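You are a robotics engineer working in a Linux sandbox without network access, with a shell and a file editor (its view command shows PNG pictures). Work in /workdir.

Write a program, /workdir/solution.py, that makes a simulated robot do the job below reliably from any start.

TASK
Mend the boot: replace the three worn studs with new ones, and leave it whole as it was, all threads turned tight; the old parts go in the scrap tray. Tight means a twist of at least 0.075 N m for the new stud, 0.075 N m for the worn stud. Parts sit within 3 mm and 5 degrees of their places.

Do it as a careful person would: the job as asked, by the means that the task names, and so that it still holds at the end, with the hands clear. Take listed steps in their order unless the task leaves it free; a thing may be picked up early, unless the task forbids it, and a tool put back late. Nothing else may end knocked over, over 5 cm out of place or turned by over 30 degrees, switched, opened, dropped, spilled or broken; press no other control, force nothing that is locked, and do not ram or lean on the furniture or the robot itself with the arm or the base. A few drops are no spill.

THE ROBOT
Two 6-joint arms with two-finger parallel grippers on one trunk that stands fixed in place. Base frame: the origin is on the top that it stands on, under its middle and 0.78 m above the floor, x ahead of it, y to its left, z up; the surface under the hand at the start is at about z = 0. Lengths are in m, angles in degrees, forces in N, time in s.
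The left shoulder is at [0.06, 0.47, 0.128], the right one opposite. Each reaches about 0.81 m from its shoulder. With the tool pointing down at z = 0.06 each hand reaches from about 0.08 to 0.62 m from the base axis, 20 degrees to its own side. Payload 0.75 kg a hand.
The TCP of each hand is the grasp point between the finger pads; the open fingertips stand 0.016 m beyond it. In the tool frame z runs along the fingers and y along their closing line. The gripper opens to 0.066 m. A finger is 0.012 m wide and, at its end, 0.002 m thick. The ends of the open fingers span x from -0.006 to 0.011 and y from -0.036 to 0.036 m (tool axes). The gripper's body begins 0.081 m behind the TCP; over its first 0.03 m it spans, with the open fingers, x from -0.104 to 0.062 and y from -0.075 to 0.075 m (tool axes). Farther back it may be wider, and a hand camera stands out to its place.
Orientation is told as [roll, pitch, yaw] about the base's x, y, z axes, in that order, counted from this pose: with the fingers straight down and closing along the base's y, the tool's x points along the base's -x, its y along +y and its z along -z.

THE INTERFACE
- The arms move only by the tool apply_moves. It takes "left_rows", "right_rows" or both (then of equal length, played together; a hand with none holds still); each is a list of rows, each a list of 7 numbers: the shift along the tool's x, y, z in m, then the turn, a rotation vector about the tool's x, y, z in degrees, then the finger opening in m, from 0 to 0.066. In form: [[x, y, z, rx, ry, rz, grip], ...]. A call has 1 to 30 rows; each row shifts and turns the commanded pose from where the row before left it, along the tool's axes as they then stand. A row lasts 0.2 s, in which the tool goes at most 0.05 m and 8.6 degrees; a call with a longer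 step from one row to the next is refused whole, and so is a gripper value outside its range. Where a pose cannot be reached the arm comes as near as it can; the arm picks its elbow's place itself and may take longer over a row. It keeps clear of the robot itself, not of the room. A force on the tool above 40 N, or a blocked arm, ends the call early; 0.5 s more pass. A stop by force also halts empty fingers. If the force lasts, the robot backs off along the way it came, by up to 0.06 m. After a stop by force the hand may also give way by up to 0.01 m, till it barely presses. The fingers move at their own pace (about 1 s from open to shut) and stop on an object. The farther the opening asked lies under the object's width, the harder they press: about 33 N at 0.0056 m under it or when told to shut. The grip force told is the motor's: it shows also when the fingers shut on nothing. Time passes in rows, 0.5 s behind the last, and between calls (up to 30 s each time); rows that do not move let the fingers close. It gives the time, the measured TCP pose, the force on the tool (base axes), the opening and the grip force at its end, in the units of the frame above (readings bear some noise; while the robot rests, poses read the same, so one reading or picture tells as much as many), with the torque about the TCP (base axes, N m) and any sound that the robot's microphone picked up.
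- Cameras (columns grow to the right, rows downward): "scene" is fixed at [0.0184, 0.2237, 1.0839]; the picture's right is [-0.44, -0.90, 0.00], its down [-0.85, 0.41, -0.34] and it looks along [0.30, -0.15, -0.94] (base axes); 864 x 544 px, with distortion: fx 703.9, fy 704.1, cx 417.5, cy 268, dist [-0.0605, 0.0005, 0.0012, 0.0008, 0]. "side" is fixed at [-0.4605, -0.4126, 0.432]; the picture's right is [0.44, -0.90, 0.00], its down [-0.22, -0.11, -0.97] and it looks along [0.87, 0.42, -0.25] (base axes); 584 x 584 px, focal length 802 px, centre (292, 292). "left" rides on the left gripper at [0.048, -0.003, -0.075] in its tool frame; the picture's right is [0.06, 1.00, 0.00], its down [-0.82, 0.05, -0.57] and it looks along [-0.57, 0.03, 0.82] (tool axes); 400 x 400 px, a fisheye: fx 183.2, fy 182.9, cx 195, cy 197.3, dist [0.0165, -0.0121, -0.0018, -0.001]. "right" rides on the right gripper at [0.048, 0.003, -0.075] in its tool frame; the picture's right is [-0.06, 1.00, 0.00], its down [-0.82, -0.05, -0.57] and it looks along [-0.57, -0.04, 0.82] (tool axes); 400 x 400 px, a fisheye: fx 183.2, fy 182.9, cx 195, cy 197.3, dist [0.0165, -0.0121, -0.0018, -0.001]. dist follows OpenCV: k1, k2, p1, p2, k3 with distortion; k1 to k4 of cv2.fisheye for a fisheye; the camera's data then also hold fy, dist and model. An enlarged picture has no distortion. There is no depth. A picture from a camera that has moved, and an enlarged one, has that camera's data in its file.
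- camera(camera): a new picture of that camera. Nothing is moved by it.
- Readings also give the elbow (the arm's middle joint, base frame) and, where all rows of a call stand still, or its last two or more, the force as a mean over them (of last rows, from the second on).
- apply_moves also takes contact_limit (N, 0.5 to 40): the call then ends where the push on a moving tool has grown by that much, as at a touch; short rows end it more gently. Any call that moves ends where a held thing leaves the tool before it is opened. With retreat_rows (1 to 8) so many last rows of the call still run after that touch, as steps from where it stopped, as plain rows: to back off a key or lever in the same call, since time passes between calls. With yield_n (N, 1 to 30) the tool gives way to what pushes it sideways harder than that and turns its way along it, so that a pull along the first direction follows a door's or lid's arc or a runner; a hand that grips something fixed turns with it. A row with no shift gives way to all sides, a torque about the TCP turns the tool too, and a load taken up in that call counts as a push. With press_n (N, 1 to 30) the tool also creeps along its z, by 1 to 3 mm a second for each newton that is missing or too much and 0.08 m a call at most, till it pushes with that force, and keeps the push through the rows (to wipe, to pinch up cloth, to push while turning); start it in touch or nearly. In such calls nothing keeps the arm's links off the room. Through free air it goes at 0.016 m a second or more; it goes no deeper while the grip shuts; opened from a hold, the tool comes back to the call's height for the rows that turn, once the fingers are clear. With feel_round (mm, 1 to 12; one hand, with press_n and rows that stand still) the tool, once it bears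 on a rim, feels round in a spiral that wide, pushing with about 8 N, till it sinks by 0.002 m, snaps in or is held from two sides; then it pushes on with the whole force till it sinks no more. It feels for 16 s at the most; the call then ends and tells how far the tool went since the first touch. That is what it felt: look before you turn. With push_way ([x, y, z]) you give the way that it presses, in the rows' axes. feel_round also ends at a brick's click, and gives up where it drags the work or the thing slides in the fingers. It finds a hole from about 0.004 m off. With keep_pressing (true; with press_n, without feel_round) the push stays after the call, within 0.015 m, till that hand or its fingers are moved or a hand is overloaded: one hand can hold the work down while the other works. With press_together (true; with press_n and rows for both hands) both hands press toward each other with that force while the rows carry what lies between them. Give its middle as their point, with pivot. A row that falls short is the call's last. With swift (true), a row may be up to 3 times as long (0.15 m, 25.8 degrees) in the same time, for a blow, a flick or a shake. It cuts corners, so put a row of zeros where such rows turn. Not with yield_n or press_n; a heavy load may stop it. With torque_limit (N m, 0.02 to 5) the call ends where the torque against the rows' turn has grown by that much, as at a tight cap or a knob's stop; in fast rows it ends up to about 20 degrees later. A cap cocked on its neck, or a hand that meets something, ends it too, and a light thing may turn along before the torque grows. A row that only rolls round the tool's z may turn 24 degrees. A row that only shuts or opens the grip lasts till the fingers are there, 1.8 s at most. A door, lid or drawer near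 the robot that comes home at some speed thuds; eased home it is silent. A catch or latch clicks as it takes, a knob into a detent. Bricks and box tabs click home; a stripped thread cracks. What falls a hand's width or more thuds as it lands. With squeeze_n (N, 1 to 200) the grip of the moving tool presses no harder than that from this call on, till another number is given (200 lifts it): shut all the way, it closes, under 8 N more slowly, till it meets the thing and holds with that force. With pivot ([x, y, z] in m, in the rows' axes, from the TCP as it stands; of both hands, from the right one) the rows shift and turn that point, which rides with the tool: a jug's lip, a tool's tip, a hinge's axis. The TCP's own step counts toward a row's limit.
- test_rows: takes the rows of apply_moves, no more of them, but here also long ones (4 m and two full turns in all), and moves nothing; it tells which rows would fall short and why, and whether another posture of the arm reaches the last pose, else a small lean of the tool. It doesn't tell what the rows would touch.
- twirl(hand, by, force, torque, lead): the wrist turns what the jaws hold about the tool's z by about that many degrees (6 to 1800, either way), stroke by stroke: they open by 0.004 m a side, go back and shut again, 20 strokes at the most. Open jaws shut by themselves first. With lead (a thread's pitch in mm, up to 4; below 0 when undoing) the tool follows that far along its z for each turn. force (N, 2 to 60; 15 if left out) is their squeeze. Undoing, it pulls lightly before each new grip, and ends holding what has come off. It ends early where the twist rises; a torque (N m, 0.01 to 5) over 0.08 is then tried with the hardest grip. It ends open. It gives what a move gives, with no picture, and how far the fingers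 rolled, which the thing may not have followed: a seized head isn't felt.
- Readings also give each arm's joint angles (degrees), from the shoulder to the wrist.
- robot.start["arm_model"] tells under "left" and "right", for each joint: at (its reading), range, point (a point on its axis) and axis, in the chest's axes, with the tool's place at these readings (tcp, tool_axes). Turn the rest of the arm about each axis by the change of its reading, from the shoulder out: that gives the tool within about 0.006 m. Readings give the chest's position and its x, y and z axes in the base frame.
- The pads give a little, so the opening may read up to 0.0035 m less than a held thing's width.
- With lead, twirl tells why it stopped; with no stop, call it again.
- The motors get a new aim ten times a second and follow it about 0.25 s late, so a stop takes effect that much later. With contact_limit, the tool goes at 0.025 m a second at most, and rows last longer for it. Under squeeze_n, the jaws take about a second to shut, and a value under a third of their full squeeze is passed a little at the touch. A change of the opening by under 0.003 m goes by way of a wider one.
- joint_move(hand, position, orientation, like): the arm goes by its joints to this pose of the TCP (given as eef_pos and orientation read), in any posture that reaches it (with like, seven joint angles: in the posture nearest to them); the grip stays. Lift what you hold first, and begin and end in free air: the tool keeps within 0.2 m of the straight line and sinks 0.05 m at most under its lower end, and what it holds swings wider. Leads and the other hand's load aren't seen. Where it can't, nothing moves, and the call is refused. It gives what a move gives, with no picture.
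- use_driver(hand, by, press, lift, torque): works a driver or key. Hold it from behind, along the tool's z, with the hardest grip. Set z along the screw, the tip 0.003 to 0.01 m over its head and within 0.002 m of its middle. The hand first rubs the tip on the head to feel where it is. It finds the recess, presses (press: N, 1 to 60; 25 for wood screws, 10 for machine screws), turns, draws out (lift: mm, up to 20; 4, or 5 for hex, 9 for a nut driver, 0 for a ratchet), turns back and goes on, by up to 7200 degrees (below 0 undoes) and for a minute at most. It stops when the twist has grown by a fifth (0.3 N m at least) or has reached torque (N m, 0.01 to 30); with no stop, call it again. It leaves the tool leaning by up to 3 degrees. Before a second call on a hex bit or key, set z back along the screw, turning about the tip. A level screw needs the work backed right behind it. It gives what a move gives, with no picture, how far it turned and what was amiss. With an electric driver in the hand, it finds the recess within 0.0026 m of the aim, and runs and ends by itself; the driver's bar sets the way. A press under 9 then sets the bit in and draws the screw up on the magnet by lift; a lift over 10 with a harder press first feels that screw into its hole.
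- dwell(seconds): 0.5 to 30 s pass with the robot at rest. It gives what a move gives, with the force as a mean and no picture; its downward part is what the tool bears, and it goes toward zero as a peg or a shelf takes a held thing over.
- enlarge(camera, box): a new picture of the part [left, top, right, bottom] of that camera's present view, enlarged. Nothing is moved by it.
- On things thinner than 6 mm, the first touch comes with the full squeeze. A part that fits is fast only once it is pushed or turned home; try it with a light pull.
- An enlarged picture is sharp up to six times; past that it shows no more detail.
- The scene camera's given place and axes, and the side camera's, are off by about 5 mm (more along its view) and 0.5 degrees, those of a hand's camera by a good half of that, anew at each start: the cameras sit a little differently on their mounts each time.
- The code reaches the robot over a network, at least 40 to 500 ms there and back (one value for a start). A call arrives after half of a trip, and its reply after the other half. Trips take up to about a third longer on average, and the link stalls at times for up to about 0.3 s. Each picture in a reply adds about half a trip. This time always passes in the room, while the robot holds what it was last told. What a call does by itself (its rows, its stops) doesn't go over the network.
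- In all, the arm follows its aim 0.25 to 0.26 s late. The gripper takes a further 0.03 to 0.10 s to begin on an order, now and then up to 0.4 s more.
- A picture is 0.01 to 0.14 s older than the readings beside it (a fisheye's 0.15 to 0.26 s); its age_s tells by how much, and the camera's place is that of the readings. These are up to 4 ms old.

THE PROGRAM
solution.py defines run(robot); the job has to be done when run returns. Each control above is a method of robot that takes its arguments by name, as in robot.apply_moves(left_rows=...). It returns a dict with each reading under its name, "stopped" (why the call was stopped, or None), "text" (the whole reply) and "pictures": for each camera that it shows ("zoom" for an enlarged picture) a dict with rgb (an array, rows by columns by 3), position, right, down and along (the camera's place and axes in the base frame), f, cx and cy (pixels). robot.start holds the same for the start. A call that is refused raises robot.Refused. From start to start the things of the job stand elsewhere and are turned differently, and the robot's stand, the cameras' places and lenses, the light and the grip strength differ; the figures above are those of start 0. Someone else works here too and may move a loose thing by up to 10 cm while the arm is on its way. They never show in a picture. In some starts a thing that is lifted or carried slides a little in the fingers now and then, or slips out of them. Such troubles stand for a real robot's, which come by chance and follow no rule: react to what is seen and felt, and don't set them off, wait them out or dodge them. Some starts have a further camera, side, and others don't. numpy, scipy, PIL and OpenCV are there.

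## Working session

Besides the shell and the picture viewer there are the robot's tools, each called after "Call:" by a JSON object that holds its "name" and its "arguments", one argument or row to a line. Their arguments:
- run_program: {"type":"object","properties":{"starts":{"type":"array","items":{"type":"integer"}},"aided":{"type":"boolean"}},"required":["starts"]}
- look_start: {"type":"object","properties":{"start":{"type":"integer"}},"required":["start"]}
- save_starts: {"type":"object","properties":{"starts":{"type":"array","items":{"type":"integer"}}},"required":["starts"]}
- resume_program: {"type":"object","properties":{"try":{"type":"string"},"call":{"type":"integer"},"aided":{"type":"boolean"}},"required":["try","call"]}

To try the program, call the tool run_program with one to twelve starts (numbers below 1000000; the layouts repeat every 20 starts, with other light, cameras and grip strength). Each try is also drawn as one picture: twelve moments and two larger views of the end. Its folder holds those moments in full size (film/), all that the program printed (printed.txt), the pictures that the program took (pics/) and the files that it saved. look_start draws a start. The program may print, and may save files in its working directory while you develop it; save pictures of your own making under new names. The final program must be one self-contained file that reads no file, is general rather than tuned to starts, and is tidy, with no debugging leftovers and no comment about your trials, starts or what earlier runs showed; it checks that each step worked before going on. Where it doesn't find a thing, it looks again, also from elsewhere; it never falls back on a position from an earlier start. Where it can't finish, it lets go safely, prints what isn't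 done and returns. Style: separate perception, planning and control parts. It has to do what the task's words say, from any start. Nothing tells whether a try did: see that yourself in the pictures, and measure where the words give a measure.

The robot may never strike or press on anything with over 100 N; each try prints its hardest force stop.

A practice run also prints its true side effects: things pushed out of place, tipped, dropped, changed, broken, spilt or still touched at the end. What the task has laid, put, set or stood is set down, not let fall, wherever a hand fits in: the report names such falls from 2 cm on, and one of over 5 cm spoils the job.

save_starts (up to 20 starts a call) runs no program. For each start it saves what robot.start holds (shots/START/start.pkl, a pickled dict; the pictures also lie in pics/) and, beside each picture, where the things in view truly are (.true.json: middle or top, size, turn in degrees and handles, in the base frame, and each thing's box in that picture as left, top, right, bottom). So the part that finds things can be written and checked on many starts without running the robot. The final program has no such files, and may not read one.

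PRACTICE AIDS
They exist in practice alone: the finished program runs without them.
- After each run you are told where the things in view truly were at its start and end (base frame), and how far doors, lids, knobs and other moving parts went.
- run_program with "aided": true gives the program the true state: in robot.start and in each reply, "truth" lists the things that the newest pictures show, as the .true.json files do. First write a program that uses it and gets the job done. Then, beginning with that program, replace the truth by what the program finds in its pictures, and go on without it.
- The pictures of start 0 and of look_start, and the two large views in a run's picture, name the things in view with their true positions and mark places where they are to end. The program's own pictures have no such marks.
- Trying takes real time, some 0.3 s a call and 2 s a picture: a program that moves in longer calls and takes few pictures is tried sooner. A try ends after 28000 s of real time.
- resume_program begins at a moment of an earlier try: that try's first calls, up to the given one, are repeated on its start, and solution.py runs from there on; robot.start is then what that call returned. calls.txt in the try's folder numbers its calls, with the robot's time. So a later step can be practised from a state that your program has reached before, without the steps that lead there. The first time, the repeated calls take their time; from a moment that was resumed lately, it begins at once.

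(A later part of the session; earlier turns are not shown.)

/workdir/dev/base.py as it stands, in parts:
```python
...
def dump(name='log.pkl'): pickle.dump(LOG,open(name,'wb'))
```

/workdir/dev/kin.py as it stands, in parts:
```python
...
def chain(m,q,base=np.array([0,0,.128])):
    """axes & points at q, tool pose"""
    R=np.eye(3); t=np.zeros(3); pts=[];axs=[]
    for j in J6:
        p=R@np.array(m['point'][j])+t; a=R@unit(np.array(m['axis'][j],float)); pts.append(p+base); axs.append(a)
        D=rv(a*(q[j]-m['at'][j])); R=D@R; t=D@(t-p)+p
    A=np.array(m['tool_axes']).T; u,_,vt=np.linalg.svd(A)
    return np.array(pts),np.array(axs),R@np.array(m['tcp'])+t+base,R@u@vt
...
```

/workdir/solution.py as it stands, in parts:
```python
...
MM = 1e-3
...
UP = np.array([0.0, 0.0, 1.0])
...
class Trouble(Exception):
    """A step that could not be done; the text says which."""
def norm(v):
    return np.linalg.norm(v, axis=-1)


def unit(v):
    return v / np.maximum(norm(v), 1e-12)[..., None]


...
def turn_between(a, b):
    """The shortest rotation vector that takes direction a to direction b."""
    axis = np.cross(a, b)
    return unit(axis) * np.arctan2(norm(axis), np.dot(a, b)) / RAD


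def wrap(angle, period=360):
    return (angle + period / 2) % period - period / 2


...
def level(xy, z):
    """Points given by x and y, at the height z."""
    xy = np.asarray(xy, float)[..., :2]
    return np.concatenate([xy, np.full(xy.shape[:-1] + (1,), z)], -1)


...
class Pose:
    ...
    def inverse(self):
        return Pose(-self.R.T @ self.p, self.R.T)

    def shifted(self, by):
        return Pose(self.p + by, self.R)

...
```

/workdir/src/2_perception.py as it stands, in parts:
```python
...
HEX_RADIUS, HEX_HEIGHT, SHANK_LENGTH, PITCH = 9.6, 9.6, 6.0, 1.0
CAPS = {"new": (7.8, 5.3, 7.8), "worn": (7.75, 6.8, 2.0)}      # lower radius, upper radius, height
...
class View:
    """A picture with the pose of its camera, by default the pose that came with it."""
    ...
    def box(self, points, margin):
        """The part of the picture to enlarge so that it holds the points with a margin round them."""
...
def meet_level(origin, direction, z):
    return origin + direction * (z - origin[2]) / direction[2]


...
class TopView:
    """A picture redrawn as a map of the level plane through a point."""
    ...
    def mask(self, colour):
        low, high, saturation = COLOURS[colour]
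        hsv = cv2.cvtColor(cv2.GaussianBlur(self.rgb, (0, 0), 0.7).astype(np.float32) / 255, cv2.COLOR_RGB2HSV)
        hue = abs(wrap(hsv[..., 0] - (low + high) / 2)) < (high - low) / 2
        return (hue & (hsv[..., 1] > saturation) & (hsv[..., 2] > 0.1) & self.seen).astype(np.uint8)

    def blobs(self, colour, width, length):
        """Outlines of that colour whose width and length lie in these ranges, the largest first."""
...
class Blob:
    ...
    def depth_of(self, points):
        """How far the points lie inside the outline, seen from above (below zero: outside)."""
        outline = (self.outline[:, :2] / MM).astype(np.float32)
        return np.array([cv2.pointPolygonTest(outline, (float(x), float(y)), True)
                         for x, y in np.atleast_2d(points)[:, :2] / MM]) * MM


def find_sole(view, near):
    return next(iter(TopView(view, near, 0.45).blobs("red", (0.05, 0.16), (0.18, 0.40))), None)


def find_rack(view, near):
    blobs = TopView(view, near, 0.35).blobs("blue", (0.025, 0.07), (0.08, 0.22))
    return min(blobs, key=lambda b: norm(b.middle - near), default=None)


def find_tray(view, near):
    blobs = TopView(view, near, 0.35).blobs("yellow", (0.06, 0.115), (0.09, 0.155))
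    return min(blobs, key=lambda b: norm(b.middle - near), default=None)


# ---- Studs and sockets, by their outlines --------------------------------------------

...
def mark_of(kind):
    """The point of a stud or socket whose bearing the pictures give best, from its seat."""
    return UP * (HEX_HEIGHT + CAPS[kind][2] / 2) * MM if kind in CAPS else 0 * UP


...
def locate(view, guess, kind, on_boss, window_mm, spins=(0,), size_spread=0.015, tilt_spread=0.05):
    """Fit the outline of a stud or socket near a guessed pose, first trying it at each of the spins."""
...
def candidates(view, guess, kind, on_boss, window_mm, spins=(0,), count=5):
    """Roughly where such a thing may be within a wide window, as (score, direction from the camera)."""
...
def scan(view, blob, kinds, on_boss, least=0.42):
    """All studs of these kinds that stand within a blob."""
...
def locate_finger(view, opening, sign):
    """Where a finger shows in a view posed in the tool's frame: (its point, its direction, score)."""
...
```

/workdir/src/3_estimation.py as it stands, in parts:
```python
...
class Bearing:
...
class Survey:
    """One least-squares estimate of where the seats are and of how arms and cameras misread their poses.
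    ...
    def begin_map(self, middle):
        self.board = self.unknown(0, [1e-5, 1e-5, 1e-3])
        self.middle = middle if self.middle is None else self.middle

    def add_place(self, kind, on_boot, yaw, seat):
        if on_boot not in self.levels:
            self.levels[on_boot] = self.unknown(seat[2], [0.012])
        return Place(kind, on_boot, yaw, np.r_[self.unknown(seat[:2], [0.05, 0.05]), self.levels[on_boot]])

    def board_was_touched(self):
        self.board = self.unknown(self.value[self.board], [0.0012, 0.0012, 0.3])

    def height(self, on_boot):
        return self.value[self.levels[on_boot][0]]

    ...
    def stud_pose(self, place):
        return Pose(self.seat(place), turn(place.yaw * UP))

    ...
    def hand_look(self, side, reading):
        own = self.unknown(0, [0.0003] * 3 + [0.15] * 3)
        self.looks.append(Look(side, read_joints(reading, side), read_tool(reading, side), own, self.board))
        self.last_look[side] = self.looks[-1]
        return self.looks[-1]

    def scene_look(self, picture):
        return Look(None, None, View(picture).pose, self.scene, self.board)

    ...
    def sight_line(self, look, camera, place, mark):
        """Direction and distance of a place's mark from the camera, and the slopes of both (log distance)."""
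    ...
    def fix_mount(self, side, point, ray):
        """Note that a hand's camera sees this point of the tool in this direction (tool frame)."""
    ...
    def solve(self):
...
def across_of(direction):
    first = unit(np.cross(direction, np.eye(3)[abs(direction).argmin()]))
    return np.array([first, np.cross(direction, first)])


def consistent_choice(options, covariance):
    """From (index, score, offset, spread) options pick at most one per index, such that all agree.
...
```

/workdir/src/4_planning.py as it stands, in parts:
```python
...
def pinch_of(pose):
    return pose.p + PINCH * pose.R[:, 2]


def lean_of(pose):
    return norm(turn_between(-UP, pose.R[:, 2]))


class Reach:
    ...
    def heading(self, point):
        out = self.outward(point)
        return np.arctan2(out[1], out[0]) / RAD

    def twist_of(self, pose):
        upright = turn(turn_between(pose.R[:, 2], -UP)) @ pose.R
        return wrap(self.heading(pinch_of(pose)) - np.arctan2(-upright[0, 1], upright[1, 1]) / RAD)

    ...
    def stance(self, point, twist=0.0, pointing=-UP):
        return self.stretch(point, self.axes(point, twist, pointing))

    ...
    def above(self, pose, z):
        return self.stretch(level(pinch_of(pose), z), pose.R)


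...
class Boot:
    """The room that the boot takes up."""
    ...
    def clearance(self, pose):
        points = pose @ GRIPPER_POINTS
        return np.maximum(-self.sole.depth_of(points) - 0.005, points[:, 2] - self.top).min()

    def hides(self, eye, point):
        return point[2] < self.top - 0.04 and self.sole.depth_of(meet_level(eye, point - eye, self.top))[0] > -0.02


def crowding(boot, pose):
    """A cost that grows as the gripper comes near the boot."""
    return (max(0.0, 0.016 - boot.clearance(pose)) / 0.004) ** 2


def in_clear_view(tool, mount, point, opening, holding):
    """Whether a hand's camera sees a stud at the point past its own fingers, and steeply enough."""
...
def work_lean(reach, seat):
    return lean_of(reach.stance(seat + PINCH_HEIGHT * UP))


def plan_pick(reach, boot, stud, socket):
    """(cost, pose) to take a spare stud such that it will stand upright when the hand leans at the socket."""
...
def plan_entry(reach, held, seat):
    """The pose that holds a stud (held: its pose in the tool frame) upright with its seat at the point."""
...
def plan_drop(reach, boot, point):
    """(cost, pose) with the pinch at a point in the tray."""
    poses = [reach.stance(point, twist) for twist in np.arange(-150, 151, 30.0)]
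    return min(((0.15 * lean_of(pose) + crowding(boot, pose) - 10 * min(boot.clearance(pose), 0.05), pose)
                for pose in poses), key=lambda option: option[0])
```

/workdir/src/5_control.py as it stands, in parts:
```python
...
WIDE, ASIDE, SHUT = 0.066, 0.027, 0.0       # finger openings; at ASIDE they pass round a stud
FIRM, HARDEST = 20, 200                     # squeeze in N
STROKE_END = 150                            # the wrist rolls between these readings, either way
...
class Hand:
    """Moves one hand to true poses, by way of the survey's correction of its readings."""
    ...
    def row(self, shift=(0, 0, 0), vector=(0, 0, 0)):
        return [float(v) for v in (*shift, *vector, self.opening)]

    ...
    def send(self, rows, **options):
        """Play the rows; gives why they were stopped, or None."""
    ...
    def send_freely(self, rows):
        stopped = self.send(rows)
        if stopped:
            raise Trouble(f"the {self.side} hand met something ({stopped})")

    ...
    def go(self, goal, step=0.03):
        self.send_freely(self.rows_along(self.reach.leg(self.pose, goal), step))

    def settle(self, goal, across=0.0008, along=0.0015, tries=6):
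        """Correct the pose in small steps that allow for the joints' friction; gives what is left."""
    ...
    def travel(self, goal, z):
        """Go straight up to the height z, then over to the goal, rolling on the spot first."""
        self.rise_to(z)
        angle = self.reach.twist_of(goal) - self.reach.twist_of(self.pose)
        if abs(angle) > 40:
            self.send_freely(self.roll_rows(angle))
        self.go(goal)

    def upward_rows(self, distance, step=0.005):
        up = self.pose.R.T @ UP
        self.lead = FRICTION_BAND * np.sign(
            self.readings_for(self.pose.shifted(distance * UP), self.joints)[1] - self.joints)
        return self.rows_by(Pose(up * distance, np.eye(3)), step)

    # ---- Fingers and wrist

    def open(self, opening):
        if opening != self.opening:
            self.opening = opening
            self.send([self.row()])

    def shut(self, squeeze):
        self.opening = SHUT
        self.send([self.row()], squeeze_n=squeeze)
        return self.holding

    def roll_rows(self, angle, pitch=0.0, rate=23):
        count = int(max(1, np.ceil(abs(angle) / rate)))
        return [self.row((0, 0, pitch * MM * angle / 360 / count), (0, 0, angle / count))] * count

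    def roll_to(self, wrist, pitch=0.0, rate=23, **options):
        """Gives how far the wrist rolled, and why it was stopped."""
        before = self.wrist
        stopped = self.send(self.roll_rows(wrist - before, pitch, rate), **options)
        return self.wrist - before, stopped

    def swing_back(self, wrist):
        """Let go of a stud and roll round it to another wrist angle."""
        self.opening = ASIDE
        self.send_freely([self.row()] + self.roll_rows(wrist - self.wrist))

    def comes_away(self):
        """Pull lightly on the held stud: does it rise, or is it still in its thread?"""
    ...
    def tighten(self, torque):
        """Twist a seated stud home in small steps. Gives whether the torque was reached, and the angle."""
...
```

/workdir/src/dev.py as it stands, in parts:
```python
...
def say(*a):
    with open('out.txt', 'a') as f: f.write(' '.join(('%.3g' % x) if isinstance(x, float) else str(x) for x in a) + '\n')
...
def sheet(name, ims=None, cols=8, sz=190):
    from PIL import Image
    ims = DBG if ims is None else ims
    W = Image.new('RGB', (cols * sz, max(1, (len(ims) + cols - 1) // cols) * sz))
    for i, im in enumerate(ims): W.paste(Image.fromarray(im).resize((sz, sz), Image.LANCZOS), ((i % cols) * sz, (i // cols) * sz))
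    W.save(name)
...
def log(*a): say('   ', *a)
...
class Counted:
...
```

```bash
cd /workdir && python3 - <<'E'
import re
p='src/2_perception.py'; s=open(p).read()
s=s.replace("return origin + direction * (z - origin[2]) / direction[2]","return origin + direction * (z - origin[2]) / direction[..., 2:]")
s=s.replace('''# ---- Studs and sockets, by their outlines ---''','''def free_spots(view, tray):
    """Points well inside the tray, each with its distance to the nearest thing that lies there."""
    top = TopView(view, tray.middle, 0.07)
    room = cv2.distanceTransform(top.mask("yellow"), cv2.DIST_L2, 3) * top.step
    cells = np.array(list(itertools.product(range(0, len(room), 5), repeat=2)))
    cells = cells[tray.depth_of(top.points(cells)) > 0.027]
    return [(top.points(cell), room[cell[1], cell[0]]) for cell in cells]


# ---- Studs and sockets, by their outlines ---''')
open(p,'w').write(s)
E
cat > src/6_looking.py <<'E'
# ======================================================================================
# Looking: takes the pictures and feeds the survey
# ======================================================================================

BENCH = np.array([0.35, 0.0, 0.0])          # the middle of what both hands can reach
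ROUGH_LEVELS = {True: 0.13, False: 0.03}    # planes in which the sole and the rack are first sought
SOLE_BELOW_SEATS = 0.008
STUD_COUNT = 3


class Eyes:
    def __init__(self, robot, survey):
        self.robot, self.survey = robot, survey
        self.places, self.calibrated = [], set()
        self.overview, self.blobs = None, {}

    def view(self, camera, pose):
        return View(self.robot.camera(camera=camera)["pictures"][camera], pose)

    def enlarged(self, camera, view, points, margin):
        return View(self.robot.enlarge(camera=camera, box=view.box(points, margin))["pictures"]["zoom"], view.pose)

    def those(self, kind, on_boot):
        return [place for place in self.places if place.kind == kind and place.on_boot == on_boot]

    # ---- With the scene camera

    def map_bench(self):
        survey = self.survey
        view = self.view("scene", None)
        view.pose = survey.camera(survey.scene_look(view.picture))[0]
        sole = find_sole(view, level(BENCH, ROUGH_LEVELS[True]))
        if not sole:
            raise Trouble("the boot was not found")
        near = level(sole.middle, ROUGH_LEVELS[False])
        rack, tray = find_rack(view, near), find_tray(view, near)
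        if not rack or not tray:
            raise Trouble("the rack or the tray was not found")
        self.blobs = {"sole": sole, "rack": rack, "tray": tray}
        survey.begin_map(sole.middle)
        self.overview, self.overview_pose = survey.scene_look(view.picture), view.pose
        survey.looks.append(self.overview)
        for blob, kinds, on_boot in ((sole, ("new", "worn"), True), (rack, ("new",), False)):
            fits = scan(self.enlarged("scene", view, blob.outline, 0.015), blob, kinds, on_boot)
            z = np.median([fit.pose.p[2] for fit in fits])
            for fit in fits:
                ray = unit(fit.mark - view.pose.p)
                seat = meet_level(view.pose.p, ray, z + mark_of(fit.kind)[2]) - mark_of(fit.kind)
                self.places.append(survey.add_place(fit.kind, on_boot, fit.yaw, seat))
                self.overview.bearings[self.places[-1]] = Bearing(mark_of(fit.kind), ray @ view.pose.R, 0.0005)
        survey.solve()
        log_map(self)  #DEV

    def outline(self, name, z):
        """A blob of the overview, where it lies by what is known now."""
        old, new = self.overview_pose, self.survey.camera(self.overview)[0]
        blob = self.blobs[name]
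        return Blob(*(meet_level(new.p, (points - old.p) @ old.R @ new.R.T, z)
                      for points in (blob.outline, blob.corners)))

    @property
    def boot(self):
        z = self.survey.height(True)
        return Boot(self.outline("sole", z - SOLE_BELOW_SEATS), z + (HEX_HEIGHT + CAPS["new"][2]) * MM)

    @property
    def tray(self):
        return self.outline("tray", self.survey.height(False) + 0.005)

    # ---- With a hand's camera

    def visible(self, hand, tool, opening):
        mount, boot = self.survey.mount(hand.side), self.boot
        return [place for place in self.places if place.kind
                and in_clear_view(tool, mount, self.survey.seat(place) + mark_of(place.kind), opening, hand.holding)
                and not boot.hides(tool @ mount.p, self.survey.seat(place))]

    def look(self, hand, target, close_ups):
        """Measure the places that a hand sees, so many of them in close-ups; gives those it found."""
        survey = self.survey
        look = survey.hand_look(hand.side, hand.reading)
        view = self.view(hand.side, survey.camera(look)[0])
        for place, guess in self.recognise(look, view, self.visible(hand, hand.pose, hand.width)):
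            fit = locate(view, guess, place.kind, place.on_boot, 3)
            if fit.score > 0.27:
                look.bearings[place] = Bearing(mark_of(place.kind), unit(view.pose.inverse() @ fit.mark), 0.0022)
        survey.solve()
        view.pose = survey.camera(look)[0]
        for place in spread_out(look.bearings, target)[:close_ups]:
            mark = mark_of(place.kind)
            close_up = self.enlarged(hand.side, view, survey.seat(place) + mark, 0.022)
            fit = locate(close_up, survey.stud_pose(place), place.kind, place.on_boot, 3)
            if fit.score > 0.45:
                seen = view.pose.inverse() @ fit.mark
                look.bearings[place] = Bearing(mark, unit(seen), 0.0006, norm(seen))
        survey.solve()
        log_look(self, hand, look)  #DEV
        return list(look.bearings)

    def recognise(self, look, view, places):
        """Match what a picture shows to these places, as far as the uncertainty of the survey allows."""
        if not places:
            return []
        survey, camera = self.survey, self.survey.camera(look)
        lines = [survey.sight_line(look, camera, place, mark_of(place.kind)) for place in places]
        slopes = np.vstack([across_of(ray) @ by_ray for ray, _, by_ray, _ in lines])
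        covariance = slopes @ survey.covariance @ slopes.T
        options = []
        for index, (place, (ray, distance, _, _)) in enumerate(zip(places, lines)):
            spread = np.sqrt(np.diag(covariance)[2 * index:2 * index + 2].max())
            window = np.clip(3.5 * spread * distance / MM, 7, 55)
            options += [(index, score, across_of(ray) @ seen, 0.0012 / distance) for score, seen in
                        candidates(view, survey.stud_pose(place), place.kind, place.on_boot, window)]
        matches = []
        for index, _, offset, _ in consistent_choice(options, covariance):
            ray, distance, _, _ = lines[index]
            shift = distance * (offset @ across_of(ray) + (np.sqrt(1 - offset @ offset) - 1) * ray)
            matches.append((places[index], survey.stud_pose(places[index]).shifted(shift)))
        return matches

    def calibrate(self, hand):
        """Measure how a hand's camera sits, from where it sees the open fingers."""
        view = View(self.robot.start["pictures"][hand.side], self.survey.mount(hand.side))
        for sign in (-1, 1):
            tip = np.array([0.002, sign * hand.width / 2, 0.010])
            point, ray, score = locate_finger(self.enlarged(hand.side, view, tip, 0.024), hand.width, sign)
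            log("finger", score, (ray - unit(point - view.pose.p)) * norm(point - view.pose.p) / MM)  #DEV
            if score > 0.5:
                self.survey.fix_mount(hand.side, point, ray)
                self.calibrated.add(hand.side)
        self.survey.solve()

    def held_stud(self, hand, guess):
        """The pose of the new stud between the fingers, in the tool's frame."""
        view = View(self.robot.start["pictures"][hand.side], self.survey.mount(hand.side))
        close_up = self.enlarged(hand.side, view, guess @ mark_of("new"), 0.024)
        fit = locate(close_up, guess, "new", False, 5, tilt_spread=2)
        log("held", fit.score, fit.pose.p / MM, turn_between(-UP, fit.pose.R[:, 2]), "guess", guess.p / MM, turn_between(-UP, guess.R[:, 2]))  #DEV
        return fit.pose if fit.score > 0.3 else guess

    def tray_spots(self, hand):
        view = self.view(hand.side, hand.pose @ self.survey.mount(hand.side))
        tray = find_tray(view, self.tray.middle)
        log("tray", self.tray.middle / MM, tray and tray.middle / MM)  #DEV
        return free_spots(view, tray) if tray else []


def spread_out(bearings, first):
    """The places in an order that starts with the given one and keeps their bearings far apart."""
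    order = [first] if first in bearings else []
    while len(order) < len(bearings):
        order.append(max((place for place in bearings if place not in order), key=lambda place: (
            (place.kind != "socket") * min([norm(bearings[place].ray - bearings[other].ray) for other in order]
                                           or [bearings[place].ray[2]]))))
    return order


E
cat > src/7_job.py <<'E'
# ======================================================================================
# The job
# ======================================================================================

THREAD = 360 * SHANK_LENGTH / PITCH         # the angle from a thread's first catch to its seat
TORQUE = 0.17                               # well over what counts as tight
CLOSE = 0.036                               # height of the pinch over a seat for the last look


class Job:
    def __init__(self, robot):
        self.survey = Survey(robot.start)
        self.eyes = Eyes(robot, self.survey)
        self.hands = [Hand(robot, side, self.survey) for side in SIDES]

    def run(self):
        self.park(self.hands)
        self.eyes.map_bench()
        while self.eyes.those("worn", True):
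            hand, place, spare = self.next_step()
            say("=== step", hand.side, self.survey.seat(place) / MM, self.survey.seat(spare) / MM)  #DEV
            self.park([other for other in self.hands if other is not hand])
            self.take_out(hand, place)
            self.scrap(hand)
            held = self.pick(hand, spare, place)
            self.put_in(hand, place, held)
        self.park(self.hands)

    @property
    def travel_height(self):
        known = any(look.side and look.bearings for look in self.survey.looks)
        return self.survey.height(True) + (HOVER if known else 1.5 * HOVER)

    def park(self, hands):
        for hand in hands:
            point = level(hand.chain.shoulder + [0.24, 0, 0], 0.315)
            if norm(pinch_of(hand.pose) - point) > 0.04:
                hand.travel(hand.reach.stance(point), 0.27)

    def next_step(self):
        survey, boot, tray = self.survey, self.eyes.boot, self.eyes.tray
        worn, spares = self.eyes.those("worn", True), self.eyes.those("new", False)
        costs = {}
        for hand in self.hands:
            to_tray = plan_drop(hand.reach, boot, tray.middle)[0]
            for place, spare in itertools.product(worn, spares):
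                seat = survey.seat(place)
                costs[hand, place, spare] = (to_tray + 20 * norm(seat - hand.chain.shoulder) + work_lean(hand.reach, seat)
                                             + plan_pick(hand.reach, boot, survey.stud_pose(spare), seat)[0])
        plans = [list(zip(hands, worn, order)) for order in itertools.permutations(spares, len(worn))
                 for hands in itertools.product(self.hands, repeat=len(worn))]
        best = min(plans, key=lambda plan: sum(costs[step] for step in plan))
        return min(best, key=lambda step: costs[step] + 10 * norm(pinch_of(step[0].pose) - survey.seat(step[1])))

    def best_view(self, hand, place, point, twists):
        def merit(pose):
            seen = self.eyes.visible(hand, pose, hand.width if hand.holding else WIDE)
            return (sum(1 if other.on_boot == place.on_boot else 0.2 for other in seen) + 2 * (place in seen)
                    - crowding(self.eyes.boot, pose) - abs(hand.reach.twist_of(pose) - hand.wrist) / 400)
        return max((hand.reach.stance(point, twist) for twist in twists), key=merit)

    def hover(self, hand, place):
        """Bring a hand over a place, and have it find the place from there."""
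        point = level(self.survey.seat(place), self.travel_height)
        hand.travel(self.best_view(hand, place, point, np.arange(-150, 151, 30)), point[2])
        if not hand.holding:
            hand.open(WIDE)
        found = self.eyes.look(hand, place, 2)
        if len(found) < 2 and place not in found:
            raise Trouble("the studs are not where they were")
        if hand.side not in self.eyes.calibrated:
            self.eyes.calibrate(hand)

    def reach_down(self, hand, goal):
        hand.open(ASIDE)
        hand.settle(goal.shifted(0.018 * UP), along=0.004)
        hand.go(goal, 0.005)
        if norm(hand.settle(goal)) > 0.003:
            raise Trouble("the fingers did not get round a stud")

    def take_out(self, hand, place):
        self.hover(hand, place)
        seat = self.survey.seat(place)
        flat = (hand.reach.heading(seat) - place.yaw - FLATS_TURN) % 60
        hand.travel(self.best_view(hand, place, seat + CLOSE * UP, flat + np.arange(-60, 61, 60)), seat[2] + CLOSE)
        self.eyes.look(hand, place, 3)
        seat = self.survey.seat(place)
        twist = hand.wrist + wrap(flat - hand.wrist, 60)
        self.reach_down(hand, hand.reach.stance(seat + PINCH_HEIGHT * UP, twist))
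        if not hand.shut(HARDEST):
            raise Trouble("the worn stud was not between the fingers")
        self.survey.board_was_touched()
        undone = -hand.roll_to(hand.wrist - 60, PITCH, rate=8)[0]
        while undone < 1.7 * THREAD:
            hand.regrip(-1, seat[2] + PINCH_HEIGHT + PITCH * MM * min(undone, THREAD) / 360, FIRM)
            stroke = hand.wrist + STROKE_END
            if -100 < THREAD - undone - stroke < 150:       # never let go where the thread is about to end
                stroke = max(60, THREAD - undone - 150)
            undone -= hand.roll_to(hand.wrist - stroke, PITCH)[0]
            log("undone", undone)  #DEV
            if undone > THREAD - 60 and hand.comes_away():
                place.kind = "socket"
                return
        raise Trouble("a worn stud does not come off")

    def scrap(self, hand):
        reach, boot = hand.reach, self.eyes.boot
        hand.travel(reach.above(plan_drop(reach, boot, self.eyes.tray.middle)[1], self.travel_height), self.travel_height)
        spots = self.eyes.tray_spots(hand)
        if not spots:
            raise Trouble("the tray was not found")
        spot, _ = max(spots, key=lambda spot: 400 * min(spot[1], 0.022) - 30 * norm(spot[0] - hand.chain.shoulder)
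                      + 100 * min(-boot.sole.depth_of(spot[0])[0], 0.07))
        goal = plan_drop(reach, boot, level(spot, self.survey.height(False) + 0.02))[1]
        hand.travel(reach.above(goal, self.travel_height), self.travel_height)
        hand.go(goal, 0.02)
        hand.settle(goal, 0.003, 0.004)
        hand.lower(0.024)
        hand.open(ASIDE)

    def pick(self, hand, spare, place):
        survey, reach = self.survey, hand.reach

        def plan():
            return plan_pick(reach, self.eyes.boot, survey.stud_pose(spare), survey.seat(place))[1]
        hand.travel(reach.above(plan(), self.travel_height), self.travel_height)
        hand.open(WIDE)
        self.eyes.look(hand, spare, 1)
        hand.go(plan().shifted(0.045 * UP), 0.02)
        if spare not in self.eyes.look(hand, spare, 3):
            raise Trouble("a spare stud is not where it was")
        self.reach_down(hand, plan())
        if not hand.shut(FIRM):
            raise Trouble("the spare stud was not between the fingers")
        held = hand.pose.inverse() @ survey.stud_pose(spare)
        spare.kind = None
        survey.board_was_touched()
        hand.send_freely(hand.upward_rows(0.025))
        return held

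    def put_in(self, hand, place, held):
        survey, reach = self.survey, hand.reach
        self.hover(hand, place)
        held = self.eyes.held_stud(hand, held)
        mouth = SHANK_LENGTH * MM * UP
        hand.travel(plan_entry(reach, held, survey.seat(place) + mouth + 0.022 * UP), survey.height(True) + 0.03)
        self.eyes.look(hand, place, 3)
        held = self.eyes.held_stud(hand, held)
        seat = survey.seat(place)
        hand.go(plan_entry(reach, held, seat + mouth + 0.007 * UP), 0.005)
        hand.settle(plan_entry(reach, held, seat + mouth + 0.005 * UP), 0.0005, 0.002)
        hand.lower(0.014)
        survey.board_was_touched()
        done = 0
        for _ in range(6):
            done += hand.roll_to(hand.wrist + 40, PITCH, rate=12, press_n=5)[0]
        if hand.comes_away():
            raise Trouble("a new stud did not catch its thread")
        place.kind = "new"
        while done < 1.5 * THREAD:
            hand.regrip(1, seat[2] + PINCH_HEIGHT + PITCH * MM * max(0, THREAD - done) / 360, FIRM)
            fast = np.clip(THREAD - 90 - done, 0, STROKE_END - hand.wrist)
            if fast > 20:
                turned, stopped = hand.roll_to(hand.wrist + fast, PITCH, torque_limit=0.07)
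            else:
                turned, stopped = hand.roll_to(STROKE_END - 30, PITCH, rate=8, torque_limit=0.05)
            done += turned
            log("done", done)  #DEV
            if stopped:
                tight, turned = hand.tighten(TORQUE)
                done += turned
                log("tight", tight, turned)  #DEV
                if tight:
                    hand.open(ASIDE)
                    return
        raise Trouble("a new stud does not become tight")


def run(robot):
    robot = Counted(robot)  #DEV
    job = Job(robot)
    try:
        job.run()
    except Trouble as trouble:
        print("Not done:", trouble)
        say("TROUBLE", trouble)  #DEV
    finally:  #DEV
        finish(job)  #DEV
E
python3 - <<'E'
p='/workdir/src/5_control.py'; s=open(p).read()
s=s.replace('''    # ---- Fingers and wrist
''','''    def lower(self, distance):
        """Go straight down until something is touched; gives whether it was."""
        rows = self.upward_rows(-distance, 0.0012)
        return bool(self.send(rows, contact_limit=5))

    # ---- Fingers and wrist
''')
s=s.replace('''    def swing_back(self, wrist):
        """Let go of a stud and roll round it to another wrist angle."""
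        self.opening = ASIDE
        self.send_freely([self.row()] + self.roll_rows(wrist - self.wrist))
''','''    def regrip(self, direction, z, squeeze):
        """Let go of a stud, roll back by whole flats for a stroke in that direction, and take it again."""
        point, pointing = level(pinch_of(self.pose), z), self.pose.R[:, 2]
        flats = (STROKE_END + 8 + direction * self.wrist) // 60
        self.open(ASIDE)
        self.send_freely(self.roll_rows(-direction * 60 * flats))
        self.settle(Pose(point - PINCH * pointing, self.pose.R), 0.002, 0.0013, 3)
        if not self.shut(squeeze):
            raise Trouble("the stud is no longer between the fingers")
''')
open(p,'w').write(s)
p='/workdir/src/dev.py'; s=open(p).read()
s+='''def truth_seat(h_or_r, p):
    best = None
    for t in TRUTH.values():
        q = np.array(t['centre']) - [0, 0, .007 if t['name'].startswith('new') else .004]
        if best is None or norm((q - p)[:2]) < norm((best - p)[:2]): best = q
    return best
TRUTH = {}
def log_map(e):
    for t in e.robot.start.get('truth', []):
        if 'stud' in t['name']: TRUTH[len(TRUTH)] = t
    for p in e.places:
        s = e.survey.seat(p); say('  place', p.kind, p.on_boot, s / MM, 'yaw %.0f' % p.yaw, (s - truth_seat(None, s)) / MM if TRUTH else '')
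def log_look(e, hand, look):
    S = e.survey; cam = S.camera(look); out = []
    for p, b in look.bearings.items():
        ray, d, _, _ = S.sight_line(look, cam, p, b.mark)
        out.append('%d%s%s:%.1f%s' % (e.places.index(p), p.kind[0] if p.kind else '-', 'Z' if b.distance else '', norm(cam[0].R @ b.ray - ray) * d / MM, '/%.1f' % ((b.distance - d) / MM) if b.distance else ''))
    say('  LOOK', hand.side, 'vis', [e.places.index(p) for p in e.visible(hand, hand.pose, hand.width)], ' '.join(out), 'own', S.value[look.own] * [1e3, 1e3, 1e3, 1, 1, 1], 'lev %.1f %.1f' % (S.height(True) / MM, S.height(False) / MM), 'brd', S.value[S.board] * [1e3, 1e3, 1])
def finish(job):
    sheet('sheet.png')
    pickle.dump(job.survey, open('survey.pkl', 'wb')) if False else None
'''
open(p,'w').write(s)
E
cat > build.sh <<'E'
#!/bin/sh
# usage: build.sh dev|final [out]
cd /workdir
out=${2:-solution.py}
if [ "$1" = final ]; then cat src/[0-9]_*.py | grep -v '#DEV' > $out; else cat src/[0-9]_*.py src/dev.py > $out; fi
python3 -m py_compile $out && wc -l $out
E
sh build.sh dev && python3 - <<'E'
import sys,pickle,numpy as np,time
sys.path.insert(0,'/workdir')
import solution as m
m.say=lambda *a: print(*a)
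# offline check of mapping and planning
P=pickle.load(open('/workdir/runs/013_start43/d.pkl','rb'))
class R:
    start=pickle.load(open('/workdir/shots/3/start.pkl','rb')); k=0
    def camera(s,camera): return {'pictures':{camera:P[0]}}
    def enlarge(s,camera,box):
        s.k+=1; return {'pictures':{'zoom':P[s.k]}}
j=m.Job(R()); t=time.time(); j.eyes.map_bench(); print(time.time()-t)
h,p,sp=j.next_step(); print(h.side,j.survey.seat(p),j.survey.seat(sp),time.time()-t)
print(j.eyes.tray.middle,j.eyes.boot.sole.middle)
for h in j.hands:
  for p in j.eyes.those('worn',True):
    s=j.survey.seat(p); P0=h.reach.stance(s+.0055*m.UP,30); print(h.side,s*1e3,m.lean_of(P0),P0.R[:,2]*10,h.reach.twist_of(P0),h.chain.inverse(P0,h.joints))
    for sp in j.eyes.those('new',False):
        c,pose=m.plan_pick(h.reach,j.eyes.boot,j.survey.stud_pose(sp),s); held=pose.inverse()@j.survey.stud_pose(sp); e=m.plan_entry(h.reach,held,s+.006*m.UP)
        print('    pick %.1f lean %.1f tw %.0f clear %.0f | entry lean %.1f tw %.0f studtilt %.1f'%(c,m.lean_of(pose),h.reach.twist_of(pose),j.eyes.boot.clearance(pose)*1e3,m.lean_of(e),h.reach.twist_of(e),m.norm(m.turn_between(m.UP,(e@held).R[:,2]))))
  c,pose=m.plan_drop(h.reach,j.eyes.boot,j.eyes.tray.middle); print('drop',c,m.lean_of(pose),h.reach.twist_of(pose),j.eyes.boot.clearance(pose))
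E
```

```text
1519 solution.py
  place new True [403.8 135.  134.2] yaw 31 
  place worn True [358.3 135.  134.2] yaw 30 
  place new True [348.4   7.3 134.2] yaw 32 
  place new True [411.2 -53.7 134.2] yaw 33 
  place worn True [413.4   7.1 134.2] yaw 29 
  place worn True [350.4 -53.6 134.2] yaw 31 
  place new False [253.9 145.2  29.9] yaw 30 
  place new False [254.  192.2  29.9] yaw 30 
  place new False [253.8  98.2  29.9] yaw 30 
3.8391990661621094
left [0.4 0.1 0.1] [0.3 0.1 0. ] 4.267369747161865
[ 0.3 -0.1  0. ] [0.4 0.  0.1]
left [358.3 135.  134.2] 0.0 [  0.   0. -10.] 29.999999999999716 [ 48.3  18.4  79.2  -0.   82.5 -30. ]
    pick 0.0 lean 0.0 tw 121 clear 20 | entry lean 0.0 tw -155 studtilt 0.0
    pick 0.0 lean 0.0 tw -115 clear 19 | entry lean 0.0 tw -155 studtilt 0.0
    pick 0.0 lean 0.0 tw 118 clear 15 | entry lean 0.0 tw -155 studtilt 0.0
left [413.4   7.1 134.2] 8.499999999999991 [ 0.9 -1.2 -9.9] 29.999999999999716 [ 52.6  45.6  33.6  -0.   92.4 -30. ]
    pick 0.0 lean 9.4 tw 121 clear 34 | entry lean 9.8 tw -155 studtilt 0.5
    pick 0.0 lean 9.4 tw -115 clear 19 | entry lean 9.8 tw -155 studtilt 0.5
    pick 0.0 lean 9.4 tw 118 clear 30 | entry lean 9.8 tw -155 studtilt 0.5
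left [350.4 -53.6 134.2] 12.499999999999984 [ 1.  -1.9 -9.8] 29.999999999999716 [ 61.   46.2  33.   -0.   88.4 -30. ]
    pick 0.0 lean 13.8 tw 121 clear 42 | entry lean 14.7 tw -155 studtilt 1.0
    pick 0.0 lean 13.8 tw -115 clear 19 | entry lean 14.7 tw -155 studtilt 1.0
    pick 0.0 lean 13.8 tw 118 clear 37 | entry lean 14.7 tw -155 studtilt 1.0
drop 2.6888671812810943 3.4999999999999987 60.00000000000017 0.009981781005859374
right [358.3 135.  134.2] 31.99999999999991 [ 2.3  4.8 -8.5] 30.000000000000057 [63.8 48.2 34.5  0.  65.3 29.9]
    pick 15.3 lean 39.5 tw -104 clear 83 | entry lean 39.5 tw -155 studtilt 0.0
    pick 39.4 lean 49.1 tw -97 clear 90 | entry lean 49.1 tw -155 studtilt 0.0
    pick 0.0 lean 35.3 tw -108 clear 76 | entry lean 35.8 tw -155 studtilt 0.5
right [413.4   7.1 134.2] 11.499999999999988 [ 1.2  1.6 -9.8] 30.000000000000057 [53.5 45.6 33.8  0.  89.1 29.9]
    pick 19.6 lean 21.0 tw -106 clear 44 | entry lean 21.0 tw -155 studtilt 0.0
    pick 30.3 lean 29.3 tw 13 clear 14 | entry lean 29.3 tw -35 studtilt 0.0
    pick 2.2 lean 13.2 tw -108 clear 36 | entry lean 13.2 tw -155 studtilt 0.0
right [350.4 -53.6 134.2] 0.0 [  0.   0. -10.] 30.000000000000057 [55.1 31.6 58.1  0.  90.4 29.9]
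    pick 13.5 lean 17.0 tw 13 clear 11 | entry lean 17.0 tw -110 studtilt 0.0
    pick 21.3 lean 29.0 tw 14 clear 19 | entry lean 29.0 tw -95 studtilt 0.0
    pick 7.2 lean 5.0 tw -108 clear 17 | entry lean 5.0 tw -155 studtilt 0.0
drop 10.849682457629703 0.0 -90.00000000000048 0.002807422280428142
```

```bash
cd /workdir && python3 - <<'E'
p='/workdir/src/4_planning.py'; s=open(p).read()
s=s.replace('''    poses = [reach.stance(point, twist) for twist in np.arange(-150, 151, 30.0)]
''','''    toward = unit(level(boot.sole.middle - point, 0))
    poses = [reach.stance(point, twist, unit(slope * toward - UP))
             for twist in np.arange(-150, 151, 30.0) for slope in (0, 0.2)]
''')
open(p,'w').write(s)
E
sh build.sh dev
```

```text
1521 solution.py
```

Call:
{"name": "run_program", "arguments": {
  "starts": [0,1],
  "aided": true
}}

```text
start 0: the program ran to its end; ended at 592 s after 385 calls; force stops 0; side effects: none; picture: runs/014_start0/film.png
truly, at the start (base frame, m): new stud middle [0.405, 0.035, 0.148], turned 180.0 degrees; new stud middle [0.255, 0.09, 0.032], turned 180.0 degrees; new stud middle [0.255, 0.043, 0.032], turned 180.0 degrees; new stud middle [0.35, -0.091, 0.148], turned 180.0 degrees; new stud middle [0.412, -0.151, 0.148], turned 180.0 degrees; new stud middle [0.255, -0.004, 0.032], turned 180.0 degrees; worn stud middle [0.36, 0.035, 0.145], turned 180.0 degrees; worn stud middle [0.414, -0.091, 0.145], turned 180.0 degrees; worn stud middle [0.352, -0.151, 0.145], turned 180.0 degrees; scrap tray top [0.268, -0.19, 0.016], turned 180.0 degrees; black football boot middle [0.383, -0.071, 0.078], turned 180.0 degrees; scrap tray middle [0.268, -0.19, 0.023], turned 180.0 degrees; iron last middle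 [0.33, -0.07, 0.051], turned 180.0 degrees; microfibre cloth middle [0.37, 0.57, 0.006]; sponge middle [0.29, 0.3, 0.016]; nail brush middle [0.45, 0.3, 0.017], turned 10.0 degrees
truly, at the end (base frame, m): new stud middle [0.404, 0.033, 0.148], turned 180.0 degrees; new stud middle [0.255, 0.089, 0.032], turned 180.0 degrees; new stud middle [0.413, -0.093, 0.148], turned -97.0 degrees; new stud middle [0.349, -0.093, 0.148], turned 180.0 degrees; new stud middle [0.41, -0.153, 0.148], turned 180.0 degrees; new stud middle [0.35, -0.153, 0.148], turned -155.0 degrees; worn stud middle [0.359, 0.033, 0.146], turned 142.0 degrees; worn stud middle [0.246, -0.19, 0.024], turned -51.0 degrees; worn stud middle [0.256, -0.222, 0.026], turned -67.0 degrees; scrap tray top [0.266, -0.191, 0.016], turned 180.0 degrees; black football boot middle [0.382, -0.073, 0.078], turned 180.0 degrees; iron last middle [0.329, -0.072, 0.051], turned 180.0 degrees; scrap tray middle [0.266, -0.191, 0.023], turned 180.0 degrees; loafer middle [0.36, -0.54, 0.042], turned 0.0 degrees; nail brush middle [0.45, 0.3, 0.017], turned 10.0 degrees; loafer middle [0.36, -0.42, 0.042], turned 0.0 degrees
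truly, parts that move: spray bottle trigger turns from 0 (shut) to 20 (open) degrees: -0 at the start, -0 to -0 on the way, -0 at the end; middle drawer of the bench slides from 0 (shut) to 360 (open) mm: 0 at the start, 0 to 0 on the way, 0 at the end
Not done: a stud slipped out of the fingers

start 1: the program ran to its end; ended at 508 s after 298 calls; force stops 0; side effects: stud is still touched; picture: runs/014_start1/film.png
truly, at the start (base frame, m): new stud middle [0.405, 0.135, 0.148], turned 180.0 degrees; new stud middle [0.255, 0.19, 0.032], turned 180.0 degrees; new stud middle [0.255, 0.143, 0.032], turned 180.0 degrees; new stud middle [0.35, 0.009, 0.148], turned 180.0 degrees; new stud middle [0.412, -0.051, 0.148], turned 180.0 degrees; new stud middle [0.255, 0.096, 0.032], turned 180.0 degrees; worn stud middle [0.36, 0.135, 0.145], turned 180.0 degrees; worn stud middle [0.414, 0.009, 0.145], turned 180.0 degrees; worn stud middle [0.352, -0.051, 0.145], turned 180.0 degrees; scrap tray top [0.268, -0.09, 0.016], turned 180.0 degrees; black football boot middle [0.383, 0.029, 0.078], turned 180.0 degrees; scrap tray middle [0.268, -0.09, 0.023], turned 180.0 degrees; iron last middle [0.33, 0.03, 0.051], turned 180.0 degrees; sponge middle [0.29, 0.4, 0.016]; spray bottle trigger middle [0.616, 0.362, 0.225], turned to -0.0 degrees (shut 0.0, open 20.0); loafer middle [0.36, -0.32, 0.042], turned 0.0 degrees
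truly, at the end (base frame, m): new stud middle [0.405, 0.135, 0.148], turned 180.0 degrees; new stud middle [0.36, 0.135, 0.148], turned -131.0 degrees; new stud middle [0.256, 0.143, 0.032], turned 180.0 degrees; new stud middle [0.35, 0.009, 0.148], turned 180.0 degrees; new stud middle [0.412, -0.051, 0.148], turned 180.0 degrees; new stud middle [0.35, -0.05, 0.158], turned -31.0 degrees; worn stud middle [0.26, -0.062, 0.026], turned 110.0 degrees; worn stud middle [0.414, 0.009, 0.145], turned 180.0 degrees; worn stud middle [0.258, -0.122, 0.026], turned -60.0 degrees; scrap tray top [0.268, -0.09, 0.016], turned 180.0 degrees; black football boot middle [0.384, 0.029, 0.078], turned 180.0 degrees; scrap tray middle [0.268, -0.09, 0.023], turned 180.0 degrees; iron last middle [0.33, 0.03, 0.051], turned 180.0 degrees; loafer middle [0.36, -0.32, 0.042], turned 0.0 degrees; sponge middle [0.29, 0.4, 0.016]; spray bottle trigger middle [0.616, 0.362, 0.225], turned to -0.0 degrees (shut 0.0, open 20.0)
truly, parts that move: spray bottle trigger turns from 0 (shut) to 20 (open) degrees: -0 at the start, -0 to -0 on the way, -0 at the end; right drawer of the bench slides from 0 (shut) to 360 (open) mm: 0 at the start, 0 to 0 on the way, 0 at the end
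Not done: a new stud did not catch its thread
```

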